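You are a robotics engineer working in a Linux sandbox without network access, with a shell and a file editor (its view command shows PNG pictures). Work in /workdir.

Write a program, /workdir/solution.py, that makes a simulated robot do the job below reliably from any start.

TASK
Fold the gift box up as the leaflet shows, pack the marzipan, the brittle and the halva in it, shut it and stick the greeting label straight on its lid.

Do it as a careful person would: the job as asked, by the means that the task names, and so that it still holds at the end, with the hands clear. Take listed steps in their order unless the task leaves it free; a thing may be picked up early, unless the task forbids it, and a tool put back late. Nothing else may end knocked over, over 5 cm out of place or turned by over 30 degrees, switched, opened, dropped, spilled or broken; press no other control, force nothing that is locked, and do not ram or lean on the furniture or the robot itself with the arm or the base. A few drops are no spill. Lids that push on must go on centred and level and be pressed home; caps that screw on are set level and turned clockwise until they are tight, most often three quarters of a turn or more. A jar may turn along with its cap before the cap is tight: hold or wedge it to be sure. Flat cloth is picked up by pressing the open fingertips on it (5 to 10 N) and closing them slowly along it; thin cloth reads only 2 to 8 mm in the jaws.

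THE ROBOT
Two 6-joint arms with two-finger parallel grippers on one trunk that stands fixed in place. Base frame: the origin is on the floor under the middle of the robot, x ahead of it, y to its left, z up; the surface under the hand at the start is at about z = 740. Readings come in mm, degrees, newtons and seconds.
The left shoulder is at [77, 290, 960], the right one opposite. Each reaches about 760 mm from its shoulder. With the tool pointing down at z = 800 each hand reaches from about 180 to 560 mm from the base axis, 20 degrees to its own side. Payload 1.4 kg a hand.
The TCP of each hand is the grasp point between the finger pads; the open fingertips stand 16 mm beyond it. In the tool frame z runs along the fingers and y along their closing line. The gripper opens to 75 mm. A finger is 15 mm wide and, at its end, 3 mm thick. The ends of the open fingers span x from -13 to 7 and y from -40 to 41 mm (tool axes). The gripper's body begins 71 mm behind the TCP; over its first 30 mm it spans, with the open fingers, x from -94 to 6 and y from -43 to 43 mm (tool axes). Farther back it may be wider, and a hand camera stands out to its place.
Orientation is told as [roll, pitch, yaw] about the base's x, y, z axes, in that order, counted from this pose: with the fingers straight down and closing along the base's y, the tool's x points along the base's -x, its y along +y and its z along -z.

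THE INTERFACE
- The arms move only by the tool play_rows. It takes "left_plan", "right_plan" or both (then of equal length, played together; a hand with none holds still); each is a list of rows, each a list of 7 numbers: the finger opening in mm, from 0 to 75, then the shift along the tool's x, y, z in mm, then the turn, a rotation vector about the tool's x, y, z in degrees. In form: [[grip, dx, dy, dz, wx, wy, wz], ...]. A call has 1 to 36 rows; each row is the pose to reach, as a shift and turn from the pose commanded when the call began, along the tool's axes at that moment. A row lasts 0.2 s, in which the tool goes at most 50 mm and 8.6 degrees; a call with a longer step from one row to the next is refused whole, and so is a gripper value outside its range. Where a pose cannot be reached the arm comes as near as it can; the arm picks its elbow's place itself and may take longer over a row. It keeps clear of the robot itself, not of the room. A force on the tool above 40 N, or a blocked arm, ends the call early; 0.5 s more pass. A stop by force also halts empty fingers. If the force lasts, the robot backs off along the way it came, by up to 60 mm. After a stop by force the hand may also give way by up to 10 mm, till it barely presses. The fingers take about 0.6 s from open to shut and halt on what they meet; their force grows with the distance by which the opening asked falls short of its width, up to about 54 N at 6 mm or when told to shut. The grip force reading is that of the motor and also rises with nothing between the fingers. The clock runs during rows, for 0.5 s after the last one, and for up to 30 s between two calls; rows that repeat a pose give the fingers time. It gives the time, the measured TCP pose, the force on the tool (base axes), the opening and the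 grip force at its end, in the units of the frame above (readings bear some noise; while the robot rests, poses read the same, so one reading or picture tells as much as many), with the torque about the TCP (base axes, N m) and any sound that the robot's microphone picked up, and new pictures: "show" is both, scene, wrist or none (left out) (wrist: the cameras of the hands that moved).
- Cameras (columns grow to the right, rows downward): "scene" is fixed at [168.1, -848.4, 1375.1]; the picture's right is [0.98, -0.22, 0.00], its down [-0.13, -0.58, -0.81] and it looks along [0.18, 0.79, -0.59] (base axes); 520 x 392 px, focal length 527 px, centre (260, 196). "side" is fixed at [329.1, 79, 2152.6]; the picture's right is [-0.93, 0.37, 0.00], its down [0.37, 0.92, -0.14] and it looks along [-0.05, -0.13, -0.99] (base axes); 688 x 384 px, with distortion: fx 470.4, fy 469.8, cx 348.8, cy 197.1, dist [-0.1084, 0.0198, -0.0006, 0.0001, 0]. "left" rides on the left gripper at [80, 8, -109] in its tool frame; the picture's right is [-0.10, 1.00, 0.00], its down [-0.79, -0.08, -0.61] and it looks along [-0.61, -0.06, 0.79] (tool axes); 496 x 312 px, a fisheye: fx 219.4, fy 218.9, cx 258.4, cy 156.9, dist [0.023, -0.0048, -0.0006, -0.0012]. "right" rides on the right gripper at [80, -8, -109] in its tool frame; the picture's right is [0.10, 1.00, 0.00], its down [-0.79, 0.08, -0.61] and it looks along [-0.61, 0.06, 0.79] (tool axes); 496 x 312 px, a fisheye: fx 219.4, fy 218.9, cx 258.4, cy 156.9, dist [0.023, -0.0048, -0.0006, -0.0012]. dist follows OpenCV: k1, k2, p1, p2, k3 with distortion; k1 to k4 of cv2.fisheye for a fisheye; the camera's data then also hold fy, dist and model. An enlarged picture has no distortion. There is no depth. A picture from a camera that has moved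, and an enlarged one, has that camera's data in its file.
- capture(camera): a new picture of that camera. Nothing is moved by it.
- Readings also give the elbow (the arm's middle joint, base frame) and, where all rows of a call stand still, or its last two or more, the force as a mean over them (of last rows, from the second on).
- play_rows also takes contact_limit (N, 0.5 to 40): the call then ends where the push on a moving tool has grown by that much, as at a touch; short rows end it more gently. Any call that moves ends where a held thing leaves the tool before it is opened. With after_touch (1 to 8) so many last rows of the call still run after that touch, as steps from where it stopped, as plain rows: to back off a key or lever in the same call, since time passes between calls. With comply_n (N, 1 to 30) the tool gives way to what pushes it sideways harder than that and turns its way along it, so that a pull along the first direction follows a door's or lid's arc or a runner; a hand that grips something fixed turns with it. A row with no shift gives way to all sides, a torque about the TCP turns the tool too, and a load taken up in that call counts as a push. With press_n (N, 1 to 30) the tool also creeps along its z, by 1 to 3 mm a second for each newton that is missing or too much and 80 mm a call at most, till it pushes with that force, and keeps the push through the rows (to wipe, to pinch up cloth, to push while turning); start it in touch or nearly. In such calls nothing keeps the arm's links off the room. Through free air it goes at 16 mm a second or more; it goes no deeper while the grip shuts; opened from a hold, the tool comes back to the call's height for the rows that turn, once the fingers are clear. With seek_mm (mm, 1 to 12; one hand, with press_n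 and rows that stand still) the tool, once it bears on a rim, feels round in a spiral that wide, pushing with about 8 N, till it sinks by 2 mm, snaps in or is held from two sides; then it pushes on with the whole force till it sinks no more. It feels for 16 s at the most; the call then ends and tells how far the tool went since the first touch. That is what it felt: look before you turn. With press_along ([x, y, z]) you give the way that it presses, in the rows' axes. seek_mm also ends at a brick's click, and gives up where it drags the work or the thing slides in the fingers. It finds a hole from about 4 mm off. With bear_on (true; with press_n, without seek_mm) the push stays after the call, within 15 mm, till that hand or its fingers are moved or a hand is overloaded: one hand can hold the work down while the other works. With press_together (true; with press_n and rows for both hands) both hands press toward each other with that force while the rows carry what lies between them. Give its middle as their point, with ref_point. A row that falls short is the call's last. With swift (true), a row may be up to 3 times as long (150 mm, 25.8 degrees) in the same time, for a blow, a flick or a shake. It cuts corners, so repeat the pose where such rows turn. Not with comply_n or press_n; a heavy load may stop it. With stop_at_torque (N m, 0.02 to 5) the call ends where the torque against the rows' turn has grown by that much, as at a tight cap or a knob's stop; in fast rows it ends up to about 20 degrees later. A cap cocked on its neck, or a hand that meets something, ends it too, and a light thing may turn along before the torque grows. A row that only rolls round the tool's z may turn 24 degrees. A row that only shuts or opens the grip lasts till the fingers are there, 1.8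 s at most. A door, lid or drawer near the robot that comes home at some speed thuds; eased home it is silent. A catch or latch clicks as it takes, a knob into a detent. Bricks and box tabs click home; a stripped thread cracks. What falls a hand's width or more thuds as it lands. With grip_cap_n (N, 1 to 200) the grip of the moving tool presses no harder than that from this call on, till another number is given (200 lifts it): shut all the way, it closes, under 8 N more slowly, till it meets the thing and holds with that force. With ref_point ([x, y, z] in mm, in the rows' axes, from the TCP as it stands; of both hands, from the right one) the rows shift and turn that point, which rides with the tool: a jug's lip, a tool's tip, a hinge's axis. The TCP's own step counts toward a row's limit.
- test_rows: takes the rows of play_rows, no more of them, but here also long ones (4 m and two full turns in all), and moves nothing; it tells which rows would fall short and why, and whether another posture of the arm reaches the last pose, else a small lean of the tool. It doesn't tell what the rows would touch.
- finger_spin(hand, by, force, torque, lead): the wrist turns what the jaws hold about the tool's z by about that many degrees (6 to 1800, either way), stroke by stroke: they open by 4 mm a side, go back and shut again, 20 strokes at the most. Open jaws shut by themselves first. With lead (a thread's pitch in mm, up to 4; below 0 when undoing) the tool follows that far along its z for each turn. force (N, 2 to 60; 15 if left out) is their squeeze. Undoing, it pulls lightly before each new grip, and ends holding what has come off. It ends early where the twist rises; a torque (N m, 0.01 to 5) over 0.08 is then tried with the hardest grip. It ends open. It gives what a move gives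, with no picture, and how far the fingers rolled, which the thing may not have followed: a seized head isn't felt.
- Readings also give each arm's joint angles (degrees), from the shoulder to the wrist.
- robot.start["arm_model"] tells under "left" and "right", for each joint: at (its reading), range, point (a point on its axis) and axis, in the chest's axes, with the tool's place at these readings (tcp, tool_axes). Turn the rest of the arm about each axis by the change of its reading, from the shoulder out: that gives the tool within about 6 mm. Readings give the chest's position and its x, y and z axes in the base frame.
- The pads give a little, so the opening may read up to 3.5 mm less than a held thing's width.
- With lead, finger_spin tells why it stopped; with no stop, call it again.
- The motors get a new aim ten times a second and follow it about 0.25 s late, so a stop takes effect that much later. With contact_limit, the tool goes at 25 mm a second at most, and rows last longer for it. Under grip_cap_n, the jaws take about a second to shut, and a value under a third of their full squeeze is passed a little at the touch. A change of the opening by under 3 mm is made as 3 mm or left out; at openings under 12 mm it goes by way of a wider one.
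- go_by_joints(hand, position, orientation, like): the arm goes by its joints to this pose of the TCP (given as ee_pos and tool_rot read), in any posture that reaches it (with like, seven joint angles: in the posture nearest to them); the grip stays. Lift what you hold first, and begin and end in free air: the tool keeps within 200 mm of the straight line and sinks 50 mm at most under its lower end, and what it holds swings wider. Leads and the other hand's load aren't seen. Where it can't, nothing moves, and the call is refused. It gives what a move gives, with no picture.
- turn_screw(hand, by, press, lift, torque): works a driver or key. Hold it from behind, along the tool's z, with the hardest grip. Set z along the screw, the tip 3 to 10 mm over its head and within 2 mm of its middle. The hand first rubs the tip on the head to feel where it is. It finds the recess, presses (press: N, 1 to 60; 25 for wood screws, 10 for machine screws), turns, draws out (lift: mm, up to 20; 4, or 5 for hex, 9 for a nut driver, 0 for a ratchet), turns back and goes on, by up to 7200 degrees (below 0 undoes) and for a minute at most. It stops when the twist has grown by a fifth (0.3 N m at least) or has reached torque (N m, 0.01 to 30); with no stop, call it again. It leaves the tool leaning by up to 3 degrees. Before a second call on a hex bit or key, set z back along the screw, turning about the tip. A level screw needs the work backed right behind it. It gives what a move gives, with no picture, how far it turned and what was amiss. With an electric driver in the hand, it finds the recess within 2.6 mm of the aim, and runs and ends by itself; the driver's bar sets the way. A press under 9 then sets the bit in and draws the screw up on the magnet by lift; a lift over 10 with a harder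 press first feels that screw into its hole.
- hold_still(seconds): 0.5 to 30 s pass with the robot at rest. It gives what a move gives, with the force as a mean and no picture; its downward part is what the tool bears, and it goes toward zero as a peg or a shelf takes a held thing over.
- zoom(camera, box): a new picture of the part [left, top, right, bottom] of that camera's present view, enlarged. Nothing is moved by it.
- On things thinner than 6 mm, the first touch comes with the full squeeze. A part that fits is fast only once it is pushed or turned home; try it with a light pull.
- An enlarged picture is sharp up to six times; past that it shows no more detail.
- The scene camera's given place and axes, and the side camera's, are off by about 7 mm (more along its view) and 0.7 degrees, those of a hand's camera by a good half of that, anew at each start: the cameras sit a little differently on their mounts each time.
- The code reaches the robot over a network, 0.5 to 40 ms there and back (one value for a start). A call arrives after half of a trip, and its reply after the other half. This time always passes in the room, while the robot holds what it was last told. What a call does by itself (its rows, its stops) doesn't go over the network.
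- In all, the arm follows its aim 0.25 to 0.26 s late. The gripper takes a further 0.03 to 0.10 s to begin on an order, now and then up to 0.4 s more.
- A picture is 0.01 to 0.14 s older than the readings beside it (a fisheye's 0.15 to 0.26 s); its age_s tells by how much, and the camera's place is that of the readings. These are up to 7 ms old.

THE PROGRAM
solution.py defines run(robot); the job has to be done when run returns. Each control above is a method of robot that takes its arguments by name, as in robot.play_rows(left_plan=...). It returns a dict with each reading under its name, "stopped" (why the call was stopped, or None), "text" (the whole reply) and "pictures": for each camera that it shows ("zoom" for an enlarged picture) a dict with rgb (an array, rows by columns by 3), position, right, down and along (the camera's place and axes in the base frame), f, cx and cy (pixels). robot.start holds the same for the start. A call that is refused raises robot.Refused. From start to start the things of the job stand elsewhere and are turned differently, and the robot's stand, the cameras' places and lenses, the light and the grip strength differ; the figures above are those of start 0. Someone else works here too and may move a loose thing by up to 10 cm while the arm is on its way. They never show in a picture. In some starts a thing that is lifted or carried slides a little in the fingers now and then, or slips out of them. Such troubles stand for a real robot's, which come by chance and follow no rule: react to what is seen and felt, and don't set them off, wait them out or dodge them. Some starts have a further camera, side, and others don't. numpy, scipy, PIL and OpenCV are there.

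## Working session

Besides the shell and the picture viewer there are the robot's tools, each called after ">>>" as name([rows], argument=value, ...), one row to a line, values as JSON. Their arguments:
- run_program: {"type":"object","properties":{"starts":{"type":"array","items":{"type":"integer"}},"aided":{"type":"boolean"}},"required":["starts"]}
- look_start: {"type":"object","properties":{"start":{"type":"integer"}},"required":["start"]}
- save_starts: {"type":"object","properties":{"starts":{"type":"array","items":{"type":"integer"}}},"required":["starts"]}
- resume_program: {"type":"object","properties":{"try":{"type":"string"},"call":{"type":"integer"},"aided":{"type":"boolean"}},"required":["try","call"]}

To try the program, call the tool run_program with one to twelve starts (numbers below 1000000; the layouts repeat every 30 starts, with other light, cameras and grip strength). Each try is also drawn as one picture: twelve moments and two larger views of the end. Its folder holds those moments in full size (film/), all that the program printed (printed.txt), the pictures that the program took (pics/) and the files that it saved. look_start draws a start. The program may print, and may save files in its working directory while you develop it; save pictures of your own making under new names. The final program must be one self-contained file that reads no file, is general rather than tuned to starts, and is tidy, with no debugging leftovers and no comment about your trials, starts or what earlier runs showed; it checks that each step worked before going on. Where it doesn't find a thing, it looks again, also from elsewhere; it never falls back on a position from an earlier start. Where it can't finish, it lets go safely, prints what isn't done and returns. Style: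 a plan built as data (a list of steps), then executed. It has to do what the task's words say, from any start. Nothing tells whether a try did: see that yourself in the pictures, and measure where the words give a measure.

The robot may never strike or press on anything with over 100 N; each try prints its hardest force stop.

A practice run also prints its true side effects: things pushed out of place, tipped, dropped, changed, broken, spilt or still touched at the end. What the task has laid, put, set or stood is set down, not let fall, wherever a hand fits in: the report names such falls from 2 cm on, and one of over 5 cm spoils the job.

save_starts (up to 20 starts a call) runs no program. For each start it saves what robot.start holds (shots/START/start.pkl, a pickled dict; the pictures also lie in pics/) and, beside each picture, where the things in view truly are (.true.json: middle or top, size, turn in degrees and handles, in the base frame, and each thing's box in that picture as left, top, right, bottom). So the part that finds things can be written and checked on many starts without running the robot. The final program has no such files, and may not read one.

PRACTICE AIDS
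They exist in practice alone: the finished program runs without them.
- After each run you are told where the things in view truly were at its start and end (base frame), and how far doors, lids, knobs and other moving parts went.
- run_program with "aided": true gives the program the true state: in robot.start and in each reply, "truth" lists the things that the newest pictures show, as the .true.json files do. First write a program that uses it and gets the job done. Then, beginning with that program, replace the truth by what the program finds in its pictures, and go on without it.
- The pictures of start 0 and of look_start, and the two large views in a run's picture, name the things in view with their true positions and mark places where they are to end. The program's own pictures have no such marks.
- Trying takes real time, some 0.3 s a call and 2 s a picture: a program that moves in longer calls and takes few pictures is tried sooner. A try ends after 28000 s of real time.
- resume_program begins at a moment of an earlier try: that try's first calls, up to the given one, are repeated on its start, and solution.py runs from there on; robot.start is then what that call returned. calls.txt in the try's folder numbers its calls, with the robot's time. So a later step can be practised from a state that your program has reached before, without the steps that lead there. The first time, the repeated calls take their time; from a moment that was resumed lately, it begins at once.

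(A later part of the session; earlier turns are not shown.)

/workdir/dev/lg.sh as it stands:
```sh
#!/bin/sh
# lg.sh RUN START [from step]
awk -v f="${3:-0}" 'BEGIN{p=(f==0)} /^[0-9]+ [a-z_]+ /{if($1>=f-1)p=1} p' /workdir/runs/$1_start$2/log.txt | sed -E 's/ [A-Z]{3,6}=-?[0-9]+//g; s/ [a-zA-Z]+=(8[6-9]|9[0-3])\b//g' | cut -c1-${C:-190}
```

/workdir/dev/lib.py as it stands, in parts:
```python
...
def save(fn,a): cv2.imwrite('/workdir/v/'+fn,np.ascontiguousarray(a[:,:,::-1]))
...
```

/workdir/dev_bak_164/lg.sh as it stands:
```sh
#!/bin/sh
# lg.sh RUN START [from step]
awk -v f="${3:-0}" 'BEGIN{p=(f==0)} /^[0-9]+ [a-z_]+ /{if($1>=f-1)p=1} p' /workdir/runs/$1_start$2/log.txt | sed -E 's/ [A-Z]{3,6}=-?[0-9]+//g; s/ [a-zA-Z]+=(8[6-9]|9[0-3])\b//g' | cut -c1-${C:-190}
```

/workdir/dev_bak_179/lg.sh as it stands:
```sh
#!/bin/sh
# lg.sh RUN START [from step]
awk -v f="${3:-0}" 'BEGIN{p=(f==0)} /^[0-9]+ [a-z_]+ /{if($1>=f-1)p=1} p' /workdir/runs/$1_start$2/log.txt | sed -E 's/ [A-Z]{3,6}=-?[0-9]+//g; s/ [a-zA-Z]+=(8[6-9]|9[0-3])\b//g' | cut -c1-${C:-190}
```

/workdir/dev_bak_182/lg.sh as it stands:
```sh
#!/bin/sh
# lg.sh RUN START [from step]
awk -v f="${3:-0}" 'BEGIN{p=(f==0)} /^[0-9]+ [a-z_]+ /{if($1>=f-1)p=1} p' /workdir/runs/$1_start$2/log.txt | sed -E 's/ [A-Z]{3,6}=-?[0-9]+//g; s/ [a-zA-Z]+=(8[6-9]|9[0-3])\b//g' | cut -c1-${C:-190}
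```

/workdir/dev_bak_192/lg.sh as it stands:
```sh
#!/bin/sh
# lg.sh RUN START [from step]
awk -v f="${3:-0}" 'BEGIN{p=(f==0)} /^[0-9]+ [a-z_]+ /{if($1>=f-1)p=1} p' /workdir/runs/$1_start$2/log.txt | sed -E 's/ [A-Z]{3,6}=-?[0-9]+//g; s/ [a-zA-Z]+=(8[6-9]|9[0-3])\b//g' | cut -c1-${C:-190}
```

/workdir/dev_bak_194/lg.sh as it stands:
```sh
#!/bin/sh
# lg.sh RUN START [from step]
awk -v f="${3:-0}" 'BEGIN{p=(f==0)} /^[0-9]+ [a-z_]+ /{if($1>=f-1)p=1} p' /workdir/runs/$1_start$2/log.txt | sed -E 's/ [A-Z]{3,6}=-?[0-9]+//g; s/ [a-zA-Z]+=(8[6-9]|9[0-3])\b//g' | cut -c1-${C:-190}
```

```bash
cd /workdir; C=170 dev/lg.sh 198 113 | head -120
```

```text
0 find_blank @ 4 450,-157,-11,0  
1 calibrate @ 23 450,-157,-11,0  
   found marzipan=0.89 brittle=0.77 halva=0.35 label=0.29
   found marzipan=0.89 brittle=0.77 halva=0.53 label=0.97
   found marzipan=0.89 brittle=0.94 halva=0.90 label=0.97
    marz -0,4,1    brit 0,3,1    halv 2,3,0    gree 5,7,1
2 find_things @ 31 450,-157,-11,0  
   drag to 382,-123,10
   drag to 378,-121,10
3 drag_blank @ 52 381,-124,7,0  
   floor -1.5>-0.8 F10 -1.5>0.4 F9
4 prise_back_ears @ 61 381,-126,8,0  earBL=14 earBR=16
   to 383,-123,9
5 raise_back @ 69 372,-123,8,0 earBL=56 earBR=57
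to right
6 crease_back @ 85 362,-118,5,0 earBL=5 earBR=6
to right 0
   hold -24.9 -51.2 -1,-0,2
   HEARD 91 thud, thud
  look#11 r 0 0.00 d108,-152,-167
   floor -1.5>-9.3 F4
   floor -10.3>-15.2 F3
   floor -16.2>-15.3 F7
fold the front wall up: the ear is not in the jaws
  look#12 lr 37 0.03 d233,-254,-173
looking again: the box is not to be made out
  look#13 lr 17 0.04 d231,-238,-142
looking again: the box is not to be made out
  look#14 lr 57 0.03 d233,-262,-173
looking again: the box is not to be made out
8 recover @ 115 447,-281,173,18 
to right 0
  look#15 l 0 0.00 d104,-153,-167
   hold -25.1 -49.9 -1,-1,2
  look#16 r 0 0.00 d108,-152,-167
   floor -1.5>-8.8 F2
   floor -9.8>-14.2 F3
   floor -15.2>-14.7 F7
fold the front wall up: the ear is not in the jaws
  look#17 lr 41 0.03 d231,-263,-168
looking again: the box is not to be made out
  look#18 lr 0 0.00 d238,-259,-133
looking again: the box is not to be made out
  look#19 lr 56 0.03 d233,-262,-173
looking again: the box is not to be made out
10 recover @ 145 447,-281,173,18 
to right 0
  look#20 l 0 0.00 d103,-154,-167
   hold -25.8 -51.1 -0,-1,2
  look#21 r 0 0.00 d108,-152,-167
   floor -1.5>-9.4 F3
   floor -10.4>-15.3 F3
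   floor -16.3>-15.5 F9
fold the front wall up: the ear is not in the jaws
  look#22 lr 41 0.03 d231,-266,-167
looking again: the box is not to be made out
  look#23 lr 19 0.04 d232,-237,-141
looking again: the box is not to be made out
  look#24 lr 56 0.03 d233,-262,-172
looking again: the box is not to be made out
12 recover @ 175 447,-281,173,18 
to right 0
  look#25 l 0 0.00 d103,-154,-167
   hold -25.5 -50.9 -0,-1,1
  look#26 r 0 0.00 d108,-152,-167
   floor -1.5>-9.4 F2
   floor -10.4>-16.1 F3
   floor -17.1>-16.1 F10
fold the front wall up: the ear is not in the jaws
  look#27 lr 39 0.03 d230,-262,-168
looking again: the box is not to be made out
  look#28 lr 0 0.00 d237,-259,-133
looking again: the box is not to be made out
  look#29 lr 59 0.04 d233,-262,-172
looking again: the box is not to be made out
14 recover @ 205 447,-281,173,18 
```

View /workdir/runs/198_start113/film.png

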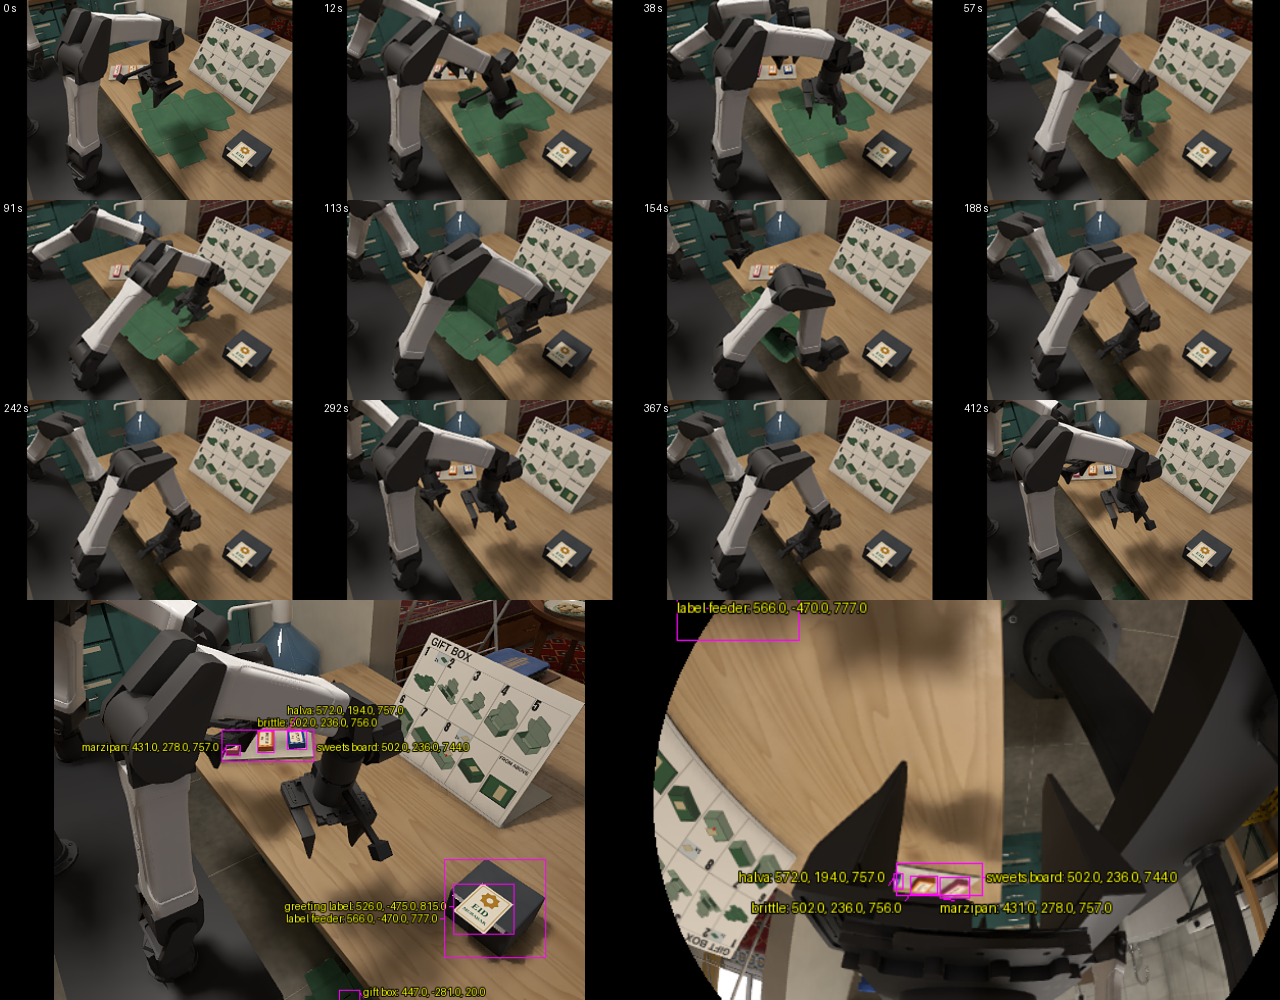

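```bash
cd /workdir; sed -n 1,200p dev/place.py
```

```text
def rectangle(T,length,width): return tf(T,[(x,y,0) for x in np.linspace(-length/2,length/2,13) for y in np.linspace(-width/2,width/2,13) if length/2 in(x,-x) or width/2 in(y,-y)])
# The room that the work takes beside the box, clear of each neighbour: from x, to x, out to y (box frame).
FLAT=[(-124,124,153),(-63,63,232),(124,240,142),(240,302,84)]
ROOM=dict(
    flat=dict(feeder=FLAT+[(-20,170,235)],board=FLAT),
    lid=dict(feeder=[(-130,130,150)],board=[(-63,63,100)],sweets=[(-63,63,150)]),
    walls=dict(feeder=[(-63,63,226),(-130,170,215)],board=[(-63,63,232)]),
    right=dict(feeder=[(-16,88,278)],board=[(-63,63,232)]),
    left=dict(feeder=[(-150,150,170)],board=[(-63,63,232),(-16,10,246)],sweets=[(-40,45,262)]))
class Placing(Finding):
    def clearance(s,places,room):
        near=dict(feeder=np.vstack([rectangle(s.label,85,60),rectangle(s.label@planar(40,0,0),120,118)]),board=rectangle(s.board,250,130),
                  sweets=np.vstack([rectangle(T,*SIZE[n][:2]) for n,T in s.sweets.items()]))
        least=np.full(len(places),99.); si,co=sincos(places[:,2:])
        for name,spans in room.items():
            dx,dy=near[name][:,0]-places[:,:1],near[name][:,1]-places[:,1:2]; x,y=co*dx+si*dy,np.abs(co*dy-si*dx)
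            for x0,x1,out in spans:
                a,b=np.maximum(x0-x,x-x1),y-out; least=np.minimum(least,np.where((a>0)&(b>0),np.hypot(a,b),np.maximum(a,b)).min(1))
        return least
    def best_place(s,work,low,high,effort=None):
        """Where to put the box, with x between low and high, so that the work has room; None if it has that already."""
        now=place_of(s.B); low=max(low,s.least_x); high=max(low,high)
        places=np.array([now]+[(x,y,a) for x in np.arange(low,high+1,10) for y in range(-140,101,10) for a in range(-20,21,5)])
        x,y,a=places.T; aside=np.abs(a-5)*2.5+np.abs(y+20)*.6 if work=='lid' else np.abs(a)*.6+np.abs(y)*.1+6*np.maximum(0,np.abs(a)-10)*(work=='walls')
        cost=3*np.maximum(0,28-s.clearance(places,ROOM[work]))+3*np.maximum(0,4-s.clearance((places+now)/2,dict(board=ROOM[work]['board'])))
        cost+=aside+(x-low)*.2+np.abs(x-np.clip(x,low-8,high+8))*5+np.maximum(0,364+1.3*np.abs(a)-x)*1.2
        cost[0]-=14; best=np.argmin(cost)
        if effort: best=min(np.argsort(cost)[:50],key=lambda i:cost[i]+effort(planar(*places[i],CARD_Z)))
        return planar(*places[best],CARD_Z) if best else None
    def fetch_box(s):
        """Slides the box back if the work has pushed it far out."""
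        if s.B[0,3]>438: s.slide_box('walls',375,400)
    def slide_box(s,work,low,high):
        """Takes the box by its front wall, which also sets that wall upright, and slides it to where the next work has room."""
        place=s.best_place(work,low,high)
        if place is None and s.locked: return
        if place is None: place=s.B
        print('   to',ints([*place[:2,3],yaw_of(place)]))
        h='right' if place[1,3]+s.B[1,3]<0 else 'left'
        for g in H: s.let_go(g)
        s.survey(); s.park(OTHER[h]); wall=max(91*bool(s.locked),s.ang['front'])
        def grip(depth): return frames({'front':wall})['front']@at([-XL+depth,S[h]*42,0],Ry(-90)@hand(h,15,0,90))
        s.aim(30,**{h:[grip(-70),grip(-20)]}); s.follow({h:[(grip(24),30),(grip(24),0)]},hold=2,kw=dict(grip_cap_n=25)); s.gripping('the front wall',h)
        wall=91; s.follow({h:[(grip(24),0)]}); s.shift_box(place)
        s.follow({h:[(grip(24),0)]},mm=12,deg=3,hold=2); s.follow({h:[(grip(24),30)]*3+[(grip(-60),30)]},mm=20,kw=dict(grip_cap_n=200)); s.survey()
```

```bash
cd /workdir; ls runs/198_start113/film runs/198_start113/pics | head -60; sed -n 80,96p runs/198_start113/calls.txt | cut -c1-200; ls shots | head -40
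```

```text
runs/198_start113/film:
00_0s.png
01_12s.png
02_38s.png
03_57s.png
04_91s.png
05_113s.png
06_154s.png
07_188s.png
08_242s.png
09_292s.png
10_367s.png
11_412s.png

runs/198_start113/pics:
000_left.json
000_left.png
000_right.json
000_right.png
000_scene.json
000_scene.png
000_side.json
000_side.png
001_scene.json
001_scene.png
002_right.json
002_right.png
003_left.json
003_left.png
004_side.json
004_side.png
008_left.json
008_left.png
009_right.json
009_right.png
012_left.json
012_left.png
013_right.json
013_right.png
015_left.json
015_left.png
016_right.json
016_right.png
019_left.json
019_left.png
020_right.json
020_right.png
022_left.json
022_left.png
023_right.json
023_right.png
026_left.json
026_left.png
027_right.json
027_right.png
029_left.json
029_left.png
030_right.json
030_right.png
033_left.json
80 145.2 s play_rows
81 153.7 s hold_still
82 160.3 s play_rows
83 163.9 s play_rows
84 163.9 s capture
85 164.0 s capture
86 166.6 s play_rows
87 168.1 s play_rows
88 168.1 s capture
89 170.6 s play_rows
90 172.3 s play_rows
91 176.5 s play_rows
92 176.5 s capture
93 178.5 s play_rows
94 179.4 s play_rows
95 180.4 s play_rows
96 188.2 s play_rows
0
1
10
11
12
13
14
15
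16
17
18
19
2
20
21
22
23
24
25
26
27
28
29
3
4
5
6
7
8
9
```

```bash
cd /workdir; grep -n "least_x" dev/*.py | cut -c1-260; grep -n "def drag_blank" -A32 dev/*.py | cut -c1-260; ls runs/198_start113/pics | grep png | tr '\n' ' ' | cut -c1-1500
```

```text
dev/all.py:53:    d,T=shot(i); r=Mock(); r.start=d; s=job=Dry(r); b=T['gift box']; s.B=planar(*b['centre'][:2],b['yaw']+90,CARD_Z); s.frame={h:s.B for h in H}; s.least_x=s.B[0,3]-65-.9*abs(yaw_of(s.B))
dev/core.py:122:        s.B=f.B; s.frame={h:s.B for h in H}; s.least_x=s.B[0,3]-65-.9*abs(yaw_of(s.B))
dev/fold.py:27:        cost+=5*np.maximum(0,far-max(far[still],545))+5*np.maximum(0,s.least_x-20-places[:,0])
dev/place.py:22:        now=place_of(s.B); low=max(low,s.least_x); high=max(low,high)
dev/fold.py:38:    def drag_blank(s):
dev/fold.py-39-        """Draws the flat blank, under the fingertips of both hands, to where its back wall can be raised."""
dev/fold.py-40-        for _ in range(3):
dev/fold.py-41-            s.survey(); place=s.flat_place()
dev/fold.py-42-            if place is None: return
dev/fold.py-43-            print('   drag to',ints([*place[:2,3],yaw_of(place)]))
dev/fold.py-44-            pad={h:s.drag_grip(h,place) for h in H}; way=inv(s.B)@place; s.aim(**{h:[up(pad[h],70),up(pad[h],25)] for h in H})
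dev/fold.py-45-            def pull(h):
dev/fold.py-46-                d=(s.frame[h]@way@pad[h]-s.frame[h]@pad[h])[:3,3]; return d/max(10,np.linalg.norm(d))*4-[0,0,5]
dev/fold.py-47-            s.move(mm=8,hold=2,**{h:[(s.frame[h]@pad[h],0),(s.frame[h]@pad[h],0,[0,0,-5])] for h in H})
dev/fold.py-48-            s.move(mm=200,deg=90,hold=2,**{h:[(s.frame[h]@interp(np.eye(4),way,t)@pad[h],0,pull(h)) for t in np.linspace(0,1,24)] for h in H})
dev/fold.py-49-            s.shift_box(place); s.follow({h:[(pad[h],0),(up(pad[h],50),0)] for h in H})
dev/fold.py-50-    def route(s,place):
dev/fold.py-51-        """The blank's way to a place in tenths, swerving as little as will keep it off the board."""
dev/fold.py-52-        def way(swerve): return [planar(0,-swerve*min(1,t/.2,(1-t)/.3),0)@interp(s.B,place,t) for t in np.linspace(0,1,11)]
dev/fold.py-53-        def cost(swerve):
dev/fold.py-54-            places=np.array([place_of(T) for T in way(swerve)[2:-1]])
dev/fold.py-55-            return swerve+3*sum(max(0,14-s.clearance(places,{thing:FLAT}).min()) for thing in ('board','feeder'))
dev/fold.py-56-        return way(min(range(0,41,5),key=cost))
dev/fold.py-57-    def haul(s,grip,walls,places):
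dev/fold.py-58-        """Takes both hands through their grips at these wall angles while they slide the box through these places. The box is then taken to lie where they really got."""
dev/fold.py-59-        s.follow({h:[(inv(s.B)@place@up(grip(h,a),-1.5),0) for a,place in zip(walls,places)] for h in H},hold=2)
dev/fold.py-60-        meant,got=(np.array([tf(T,TIP)[:2] for T in poses]) for poses in ([a.goal for a in s.arm.values()],[a.pose() for a in s.arm.values()]))
dev/fold.py-61-        turn=np.degrees(np.angle(complex(*(got[0]-got[1]))/complex(*(meant[0]-meant[1]))))
dev/fold.py-62-        s.shift_box(planar(*got.mean(0),turn)@planar(*-meant.mean(0),0)@places[-1]); s.follow({h:[(up(grip(h,walls[-1]),-1.5),0)] for h in H},hold=2)
dev/fold.py-63-    def raise_back(s):
dev/fold.py-64-        """Takes the back wall by both ears, stands it up and carries the blank to the working place by it."""
dev/fold.py-65-        place=s.best_place('walls',390,415,lambda B:min(s.clamp_strain(h,B) for h in H)); place=s.B if place is None else place; print('   to',ints([*place[:2,3],yaw_of(place)]))
dev/fold.py-66-        s.pads([(YEAR+63,4,0,0)]+[(YEAR+EAR_SPAN*sincos(a)[1],EAR_SPAN*sincos(a)[0]-15,0,0) for a in (22,30,40,50,58)],mm=8,hold=1)
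dev/fold.py-67-        def first(h,wall,out=32): return s.ear_grip(h,wall,58,0,out,28)
dev/fold.py-68-        s.follow({h:[(first(h,0,38),14),(first(h,0),14),(first(h,0),0)] for h in H},hold=2); s.gripping('an ear',*H)
dev/fold.py-69-        s.haul(first,range(8,49,5),s.route(place)[:9])
dev/fold.py-70-        for h in H:
000_left.png 000_right.png 000_scene.png 000_side.png 001_scene.png 002_right.png 003_left.png 004_side.png 008_left.png 009_right.png 012_left.png 013_right.png 015_left.png 016_right.png 019_left.png 020_right.png 022_left.png 023_right.png 026_left.png 027_right.png 029_left.png 030_right.png 033_left.png 034_right.png 036_left.png 039_left.png 040_right.png 042_left.png 043_right.png 050_left.png 051_right.png 054_left.png 055_right.png 061_left.png 062_right.png 065_left.png 066_right.png 072_left.png 073_right.png 087_right.png 092_left.png 105_left.png 106_right.png 109_left.png 114_right.png 122_zoom.png 123_left.png 124_right.png 130_left.png 131_right.png 135_left.png 136_right.png 139_left.png 140_right.png 144_left.png 148_right.png 157_zoom.png 158_left.png 159_right.png 164_left.png 165_right.png 169_left.png 170_right.png 173_left.png 174_right.png 178_left.png 182_right.png 190_zoom.png 191_left.png 192_right.png 198_left.png 199_right.png 202_left.png 203_right.png 207_left.png 208_right.png 211_left.png 215_right.png 223_zoom.png 224_left.png 225_right.png 231_left.png 232_right.png 235_left.png 236_right.png 240_left.png 241_right.png 
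```

```bash
cd /workdir; sed -n 1,140p dev/fold.py | cut -c1-280; python3 - <<'E'
from PIL import Image
ims=[Image.open(f'/workdir/runs/198_start113/{p}').convert('RGB') for p in ['film/03_57s.png','film/04_91s.png','film/05_113s.png','film/06_154s.png','pics/087_right.png','pics/092_left.png','pics/072_left.png','pics/073_right.png','pics/000_side.png']]
W=520;H=392
o=Image.new('RGB',(W*3,H*3))
for i,m in enumerate(ims):
    m.thumbnail((W,H)); o.paste(m,((i%3)*W,(i//3)*H))
o.save('/workdir/v/a.png')
E
```

```text
EAR_REACH=472; EAR_SPAN=56.8
class Fold(Placing):
    def back_pad(s,h,y,z,squeeze=0,press=0):
        """A waypoint with the outer finger's pad beside a back ear."""
        return at([88,S[h]*y,z],hand(h,14),[1,S[h]*OPEN/2,15]),OPEN,[0,-S[h]*squeeze,-press]
    def pads(s,way,**k):
        """Moves both outer finger pads alike beside the back ears; way: (y, z, squeeze, press)."""
        s.follow({h:[s.back_pad(h,y,z+1.5+s.floor[h],*push) for y,z,*push in way] for h in H},**k)
    def prise_back_ears(s):
        """Lifts the back ears off the table by squeezing their edges between the hands' pads."""
        edge=YEAR+EAR_SPAN; s.aim(OPEN,**{h:[s.back_pad(h,edge+12,z)[0] for z in (90,28)] for h in H})
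        s.floor=s.touch_down(**{h:lambda z,press,h=h:s.back_pad(h,edge+12,z,0,press) for h in H})
        if min(s.ang['earBL'],s.ang['earBR'])>10: return s.pads([(edge+12,20,0,0)],hold=2)
        s.pads([(edge-2,-1.5,0,4),(edge-2,-1.5,9,4)],mm=5,hold=1)
        arc=[(YEAR+EAR_SPAN*sincos(a)[1]-2,EAR_SPAN*sincos(a)[0]-3,9*(1-a/70),0) for a in (6,12,20,30,40)]
        s.pads([(edge-2,-1.5,9,0)]+arc,mm=5,hold=10); s.pads([(arc[-1][0]+4,arc[-1][1]-6,0,0),(edge+12,20,0,0)],mm=12,hold=2)
        s.ang.update(earBL=16,earBR=16); s.look(*H,scan=dict(earBL=(0,40),earBR=(0,40)))
    def ear_grip(s,h,wall,ear=58,slant=38,out=32,along=38,side=0,end='back'):
        """The tool's pose (box frame) with an ear between the pads, the fingers slanted in the ear's plane."""
        u,w=np.array([0,S[h],0.]),np.array([1,0,0.]); sign=1 if end=='back' else -1; si,co=sincos(sign*slant); name='ear'+end[0].upper()+LR[h]
        return frames({end:wall,name:ear})[name]@at([sign*(XW+along),S[h]*(YEAR+out),side],axes(-(co*u+si*w),si*u-co*w),[1,0,15])
    def flat_place(s):
        """The nearest place for the flat blank where both hands reach its back ears and have room there; None if it lies there."""
        now=place_of(s.B); shifts=np.array([(x,y,a) for x in range(-120,41,10) for y in range(-120,121,10) for a in range(-30,31,5)])
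        places=now+shifts; far=places[:,0]+300*sincos(places[:,2])[1]+65*np.abs(sincos(places[:,2])[0]); still=np.flatnonzero(~shifts.any(1))[0]
        cost=np.linalg.norm(shifts*[1,1,3],axis=1)*.3+4*np.maximum(0,np.where(shifts.any(1),16,3)-s.clearance(places,ROOM['flat']))
        cost+=5*np.maximum(0,far-max(far[still],545))+5*np.maximum(0,s.least_x-20-places[:,0])
        for h in H:
            ear=places[:,:2]+np.c_[np.cross([0,0,1],np.c_[sincos(places[:,2])[::-1]+(0*far,)])[:,:2]]*S[h]*140+np.c_[sincos(places[:,2])[::-1]]*90
            cost+=5*np.maximum(0,np.linalg.norm(ear-[60,S[h]*300],axis=1)-EAR_REACH-14*~shifts.any(1))
        best=np.argmin(cost)
        return None if best==still else planar(*places[best],CARD_Z)
    def drag_grip(s,h,place):
        """The easiest way (box frame) for a hand's fingertips to bear on the blank, both where it lies and at this place."""
        options=[(abs(pitch)+abs(x-10)*.1+abs(yaw-60)*.05,at([x,S[h]*100,HALF_T],Rz(-yaw_of(s.B@interp(np.eye(4),inv(s.B)@place,.5)))@hand(h,12,pitch,yaw)))
                 for x in (-35,10,50) for pitch in (0,-15) for yaw in (0,30,60,90)]
        return min(options,key=lambda o:o[0]+s.strain(h,s.B@o[1],s.B@up(o[1],70),place@o[1]))[1]
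    def drag_blank(s):
        """Draws the flat blank, under the fingertips of both hands, to where its back wall can be raised."""
        for _ in range(3):
            s.survey(); place=s.flat_place()
            if place is None: return
            print('   drag to',ints([*place[:2,3],yaw_of(place)]))
            pad={h:s.drag_grip(h,place) for h in H}; way=inv(s.B)@place; s.aim(**{h:[up(pad[h],70),up(pad[h],25)] for h in H})
            def pull(h):
                d=(s.frame[h]@way@pad[h]-s.frame[h]@pad[h])[:3,3]; return d/max(10,np.linalg.norm(d))*4-[0,0,5]
            s.move(mm=8,hold=2,**{h:[(s.frame[h]@pad[h],0),(s.frame[h]@pad[h],0,[0,0,-5])] for h in H})
            s.move(mm=200,deg=90,hold=2,**{h:[(s.frame[h]@interp(np.eye(4),way,t)@pad[h],0,pull(h)) for t in np.linspace(0,1,24)] for h in H})
            s.shift_box(place); s.follow({h:[(pad[h],0),(up(pad[h],50),0)] for h in H})
    def route(s,place):
        """The blank's way to a place in tenths, swerving as little as will keep it off the board."""
        def way(swerve): return [planar(0,-swerve*min(1,t/.2,(1-t)/.3),0)@interp(s.B,place,t) for t in np.linspace(0,1,11)]
        def cost(swerve):
            places=np.array([place_of(T) for T in way(swerve)[2:-1]])
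            return swerve+3*sum(max(0,14-s.clearance(places,{thing:FLAT}).min()) for thing in ('board','feeder'))
        return way(min(range(0,41,5),key=cost))
    def haul(s,grip,walls,places):
        """Takes both hands through their grips at these wall angles while they slide the box through these places. The box is then taken to lie where they really got."""
        s.follow({h:[(inv(s.B)@place@up(grip(h,a),-1.5),0) for a,place in zip(walls,places)] for h in H},hold=2)
        meant,got=(np.array([tf(T,TIP)[:2] for T in poses]) for poses in ([a.goal for a in s.arm.values()],[a.pose() for a in s.arm.values()]))
        turn=np.degrees(np.angle(complex(*(got[0]-got[1]))/complex(*(meant[0]-meant[1]))))
        s.shift_box(planar(*got.mean(0),turn)@planar(*-meant.mean(0),0)@places[-1]); s.follow({h:[(up(grip(h,walls[-1]),-1.5),0)] for h in H},hold=2)
    def raise_back(s):
        """Takes the back wall by both ears, stands it up and carries the blank to the working place by it."""
        place=s.best_place('walls',390,415,lambda B:min(s.clamp_strain(h,B) for h in H)); place=s.B if place is None else place; print('   to',ints([*place[:2,3],yaw_of(place)]))
        s.pads([(YEAR+63,4,0,0)]+[(YEAR+EAR_SPAN*sincos(a)[1],EAR_SPAN*sincos(a)[0]-15,0,0) for a in (22,30,40,50,58)],mm=8,hold=1)
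        def first(h,wall,out=32): return s.ear_grip(h,wall,58,0,out,28)
        s.follow({h:[(first(h,0,38),14),(first(h,0),14),(first(h,0),0)] for h in H},hold=2); s.gripping('an ear',*H)
        s.haul(first,range(8,49,5),s.route(place)[:9])
        for h in H:
            s.follow({h:[(first(h,48),16)]+[(s.ear_grip(h,48),gap) for gap in (16,16,0)]},hold=2); s.gripping('an ear',h)
        s.haul(s.ear_grip,np.linspace(48,86,6),[interp(s.B,place,t) for t in np.linspace(0,1,6)])
        if apart(s.B,place)@[1,2]>12: s.haul(s.ear_grip,(86,86,86),[interp(s.B,place,t) for t in (0,.85,1.7)])
        s.ang.update(back=86,earBL=58,earBR=58)
    def clamp(s,h,wall,out=33,along=40,side=0):
        """The tool's pose (box frame) that holds a back ear flat in the plane of its wall."""
        return s.ear_grip(h,wall,0,62,out,along,side)@planar(0,0,180)
    def clamp_strain(s,h,B): return s.strain(h,B@s.clamp(h,86,62,55,18),B@s.clamp(h,86),B@s.clamp(h,143))
    def crease_back(s):
        """One hand clamps its ear flat, the other pushes the other ear flat; then the first folds the wall far over, so that it stays upright."""
        def aside(h,y=180,z=110): return at([0,S[h]*y,z],hand(h,28,-10,-10))
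        def release(h):
            s.holding={OTHER[h]}; s.ang['earB'+LR[h]]=34
            s.follow({h:[(s.ear_grip(h,86),26),(s.ear_grip(h,86),26),(s.ear_grip(h,86,out=70,along=70),26),(aside(h),OPEN)]},mm=20,deg=7,hold=3)
            s.look(h,scan={'back':(60,100),'earB'+LR[h]:(15,60)},moved=(15,15,5))
        h=min(H,key=lambda h:s.clamp_strain(h,s.B)); o=OTHER[h]; flat=partial(s.clamp,h); print('to',h)
        release(h); wall=s.ang['back']; s.ang['earB'+LR[h]]=2
        s.follow({h:[(flat(wall,75,85,18),OPEN),(flat(wall,62,55,18),OPEN),(flat(wall,33,34,16),OPEN)]},mm=14,deg=7,hold=1)
        s.follow({h:[(flat(wall,33,34,16*t),max(10,OPEN*t)) for t in (.7,.4,.1,0)]+[(flat(wall),10),(flat(wall),0)]},mm=8,hold=3); s.gripping('the ear',h)
        release(o); ear='earB'+LR[o]; way=s.stroke(o,ear,[(s.ang[ear]+22,8,-36,90),(-4,8,-36,90)],(XW+28,S[o]*(YEAR+40)),1)
        s.follow({o:[(up(way[0][0],70),0)]},mm=25,deg=7); s.follow({o:[way[0][:2]]+way}); s.wait(5)
        s.follow({o:[way[0][:2],(up(way[0][0],70),0),(inv(s.B)@s.home_pose(o,(-20,250,160)),0)]},mm=25,deg=7)
        s.follow({h:[(flat(a),0) for a in (95,105,115,125,135,143)]},hold=1); s.wait(8)
        s.follow({h:[(flat(a),0) for a in (130,115,100,87)]+[(flat(87),60),(flat(87,side=12),60),(flat(87,70,80,12),60),(aside(h,z=140),OPEN)]},mm=15,deg=7)
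        s.holding=set(); s.ang.update(back=80,earBL=8,earBR=8); s.survey(back=(0,100),earBL=(0,60),earBR=(0,60),lid=(0,40))
    def pin_pose(s,h): return at((28,S[h]*45,HALF_T),Rz(S[h]*24)@hand(h,41,0,90))
    def pin_base(s,h):
        """Pins the base where the front wall can be folded far over it."""
        T=s.pin_pose(h); s.hold(h,tf(T,TIP),T[:3,:3],15,20)
    def prise_front_ear(s,h):
        """Bends a front ear up a little by its edge, then gets a finger's pad well under that edge and swings the ear up."""
        def pad(out,z,f=0,fz=0,lean=14): return at([-90,S[h]*(YEAR+out),z],hand(h,lean,10),[1,S[h]*20,15]),40,[0,-S[h]*f,-fz]
        def edge(a,below,f=0,lean=14): return pad(EAR_SPAN*sincos(a)[1]-2-below*lean/80,floor+EAR_SPAN*sincos(a)[0]-below,f,0,lean)
        beside=EAR_SPAN+12; start=s.ang['earF'+LR[h]]; s.aim(40,**{h:[pad(beside,110)[0],pad(beside,30)[0]]})
        floor=s.touch_down(**{h:lambda z,press:pad(beside,z,0,press)})[h]
        if start<12:
            way=[pad(EAR_SPAN-2,floor,f,fz) for f,fz in ((0,4),(7,4),(7,4),(7,0))]+[edge(a,1,7*(1-a/70)) for a in (6,12,20,30,40)]
            s.follow({h:way+way[-1:]*10+[pad(50,floor+28),pad(beside,floor+20),pad(beside,floor+3)]},mm=6); start=16
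        s.follow({h:[pad(EAR_SPAN+6,floor+3)]+[edge(a,max(14,EAR_SPAN*sincos(start)[0]-3),1.5,np.interp(a,(20,58),(14,30))) for a in np.linspace(start+6,58,5)]},mm=8,hold=1)
    def lift_front(s):
        """Prises a front ear up and raises the front wall by it, while the other hand pins the card."""
        def grip(h,slant,wall=0,out=33): return s.ear_grip(h,wall,58,slant,out,40,end='front')
        def cost(h,slant): return s.strain(h,*[s.B@grip(h,slant,a) for a in (0,35,45+.7*slant)],spare=22)-slant-3*s.ang['earF'+LR[h]]
        if s.ang['front']>14: return
        h,slant=min(product(H,(10,5,0,-5,-10)),key=lambda choice:cost(*choice)); o=OTHER[h]; ear='earF'+LR[h]; top=47+.7*slant; print('to',h,slant)
        s.hold(o,(-88,S[o]*45,HALF_T),hand(o,26,0,90),15,30); s.prise_front_ear(h)
        s.follow({h:[(grip(h,slant,0,out),gap) for out,gap in ((38,26),(33,18),(33,18),(33,0))]},hold=2); s.gripping('the ear',h)
        s.ang[ear]=58; s.holding.add(h); s.pin_base(o); s.holding={o}
        s.follow({h:[(grip(h,slant,a),0,2*frames({'front':a})['front'][:3,2]*a/top) for a in np.linspace(0,top,8)]},hold=1); s.wait(6); T=grip(h,slant,25)
        s.follow({h:[(grip(h,slant,36),0),(T,0),(T,30),(T,30),(back_off(T,45),30),(up(back_off(T,60),40),30)]},mm=15,deg=7)
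        s.ang.update({'front':24,ear:32}); s.survey(front=(0,45),**{ear:(0,50)}); s.expect(s.ang['front']>14,'the front wall did not rise')
    def flatten_front_ears(s):
        """Presses a bent front ear flat again; else it would catch on the table when its wall is folded over."""
        for h in sorted(H,key=lambda h:h in s.holding):
            ear='earF'+LR[h]
            if s.ang[ear]<17: continue
            if s.holding!={OTHER[h]}: s.let_go(h); s.pin_base(OTHER[h])
            way=s.stroke(h,ear,[(s.ang[ear]+18,4,8,0),(-10,10,8,0)],(-XW-20,S[h]*(YEAR+42)),1); first=way[0][0]
            s.aim(**{h:[up(first,80),up(first,25)]}); s.follow({h:way}); s.wait(6)
            s.follow({h:[(first,0),(up(first,70),0)]},mm=20); s.ang[ear]=10; s.survey(front=(10,70),**{ear:(-15,40)})
    def push_front(s,top):
        """Gets a fingertip under the front wall and pushes the wall over to this angle, bearing upward so that the edge cannot jam."""
        def cost(h): return s.strain(h,s.B@at((-130,S[h]*26,5),hand(h,14,-20,90)))+s.strain(OTHER[h],s.B@s.pin_pose(OTHER[h]))+25*(h in s.holding)
        h=min(H,key=cost); o=OTHER[h]; start=s.ang['front']; print('to',h)
        if s.holding!={o}: s.let_go(h); s.home(h); s.pin_base(o)
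        keys=np.array([[np.interp(a,FRONT_KEYS[0],row) for row in FRONT_KEYS] for a in (start,*[a for a in FRONT_KEYS[0] if start+8<a<top-3],top)])
        way=s.stroke(h,'front',keys[:,:4],[(-XW-r,S[h]*(44 if top>100 else 27)) for r in keys[:,4]]); way=[(up(T,max(0,5-tf(T,TIP)[2])),0,force*(1+1.5/(np.linalg.norm(force)+.1))) for T,_,force in way]
        ready=planar(-14,0,0)@way[0][0]; s.aim(**{h:[up(ready,90),up(ready,30)]})
        jam=len(way)-3 if top>100 else None; s.follow({h:[(ready,0)]*2+way[:jam and jam+1]},mm=8,hold=2)
        if jam: s.insist(h,*way[jam]); s.follow({h:way[jam:]},mm=8,hold=2)
```

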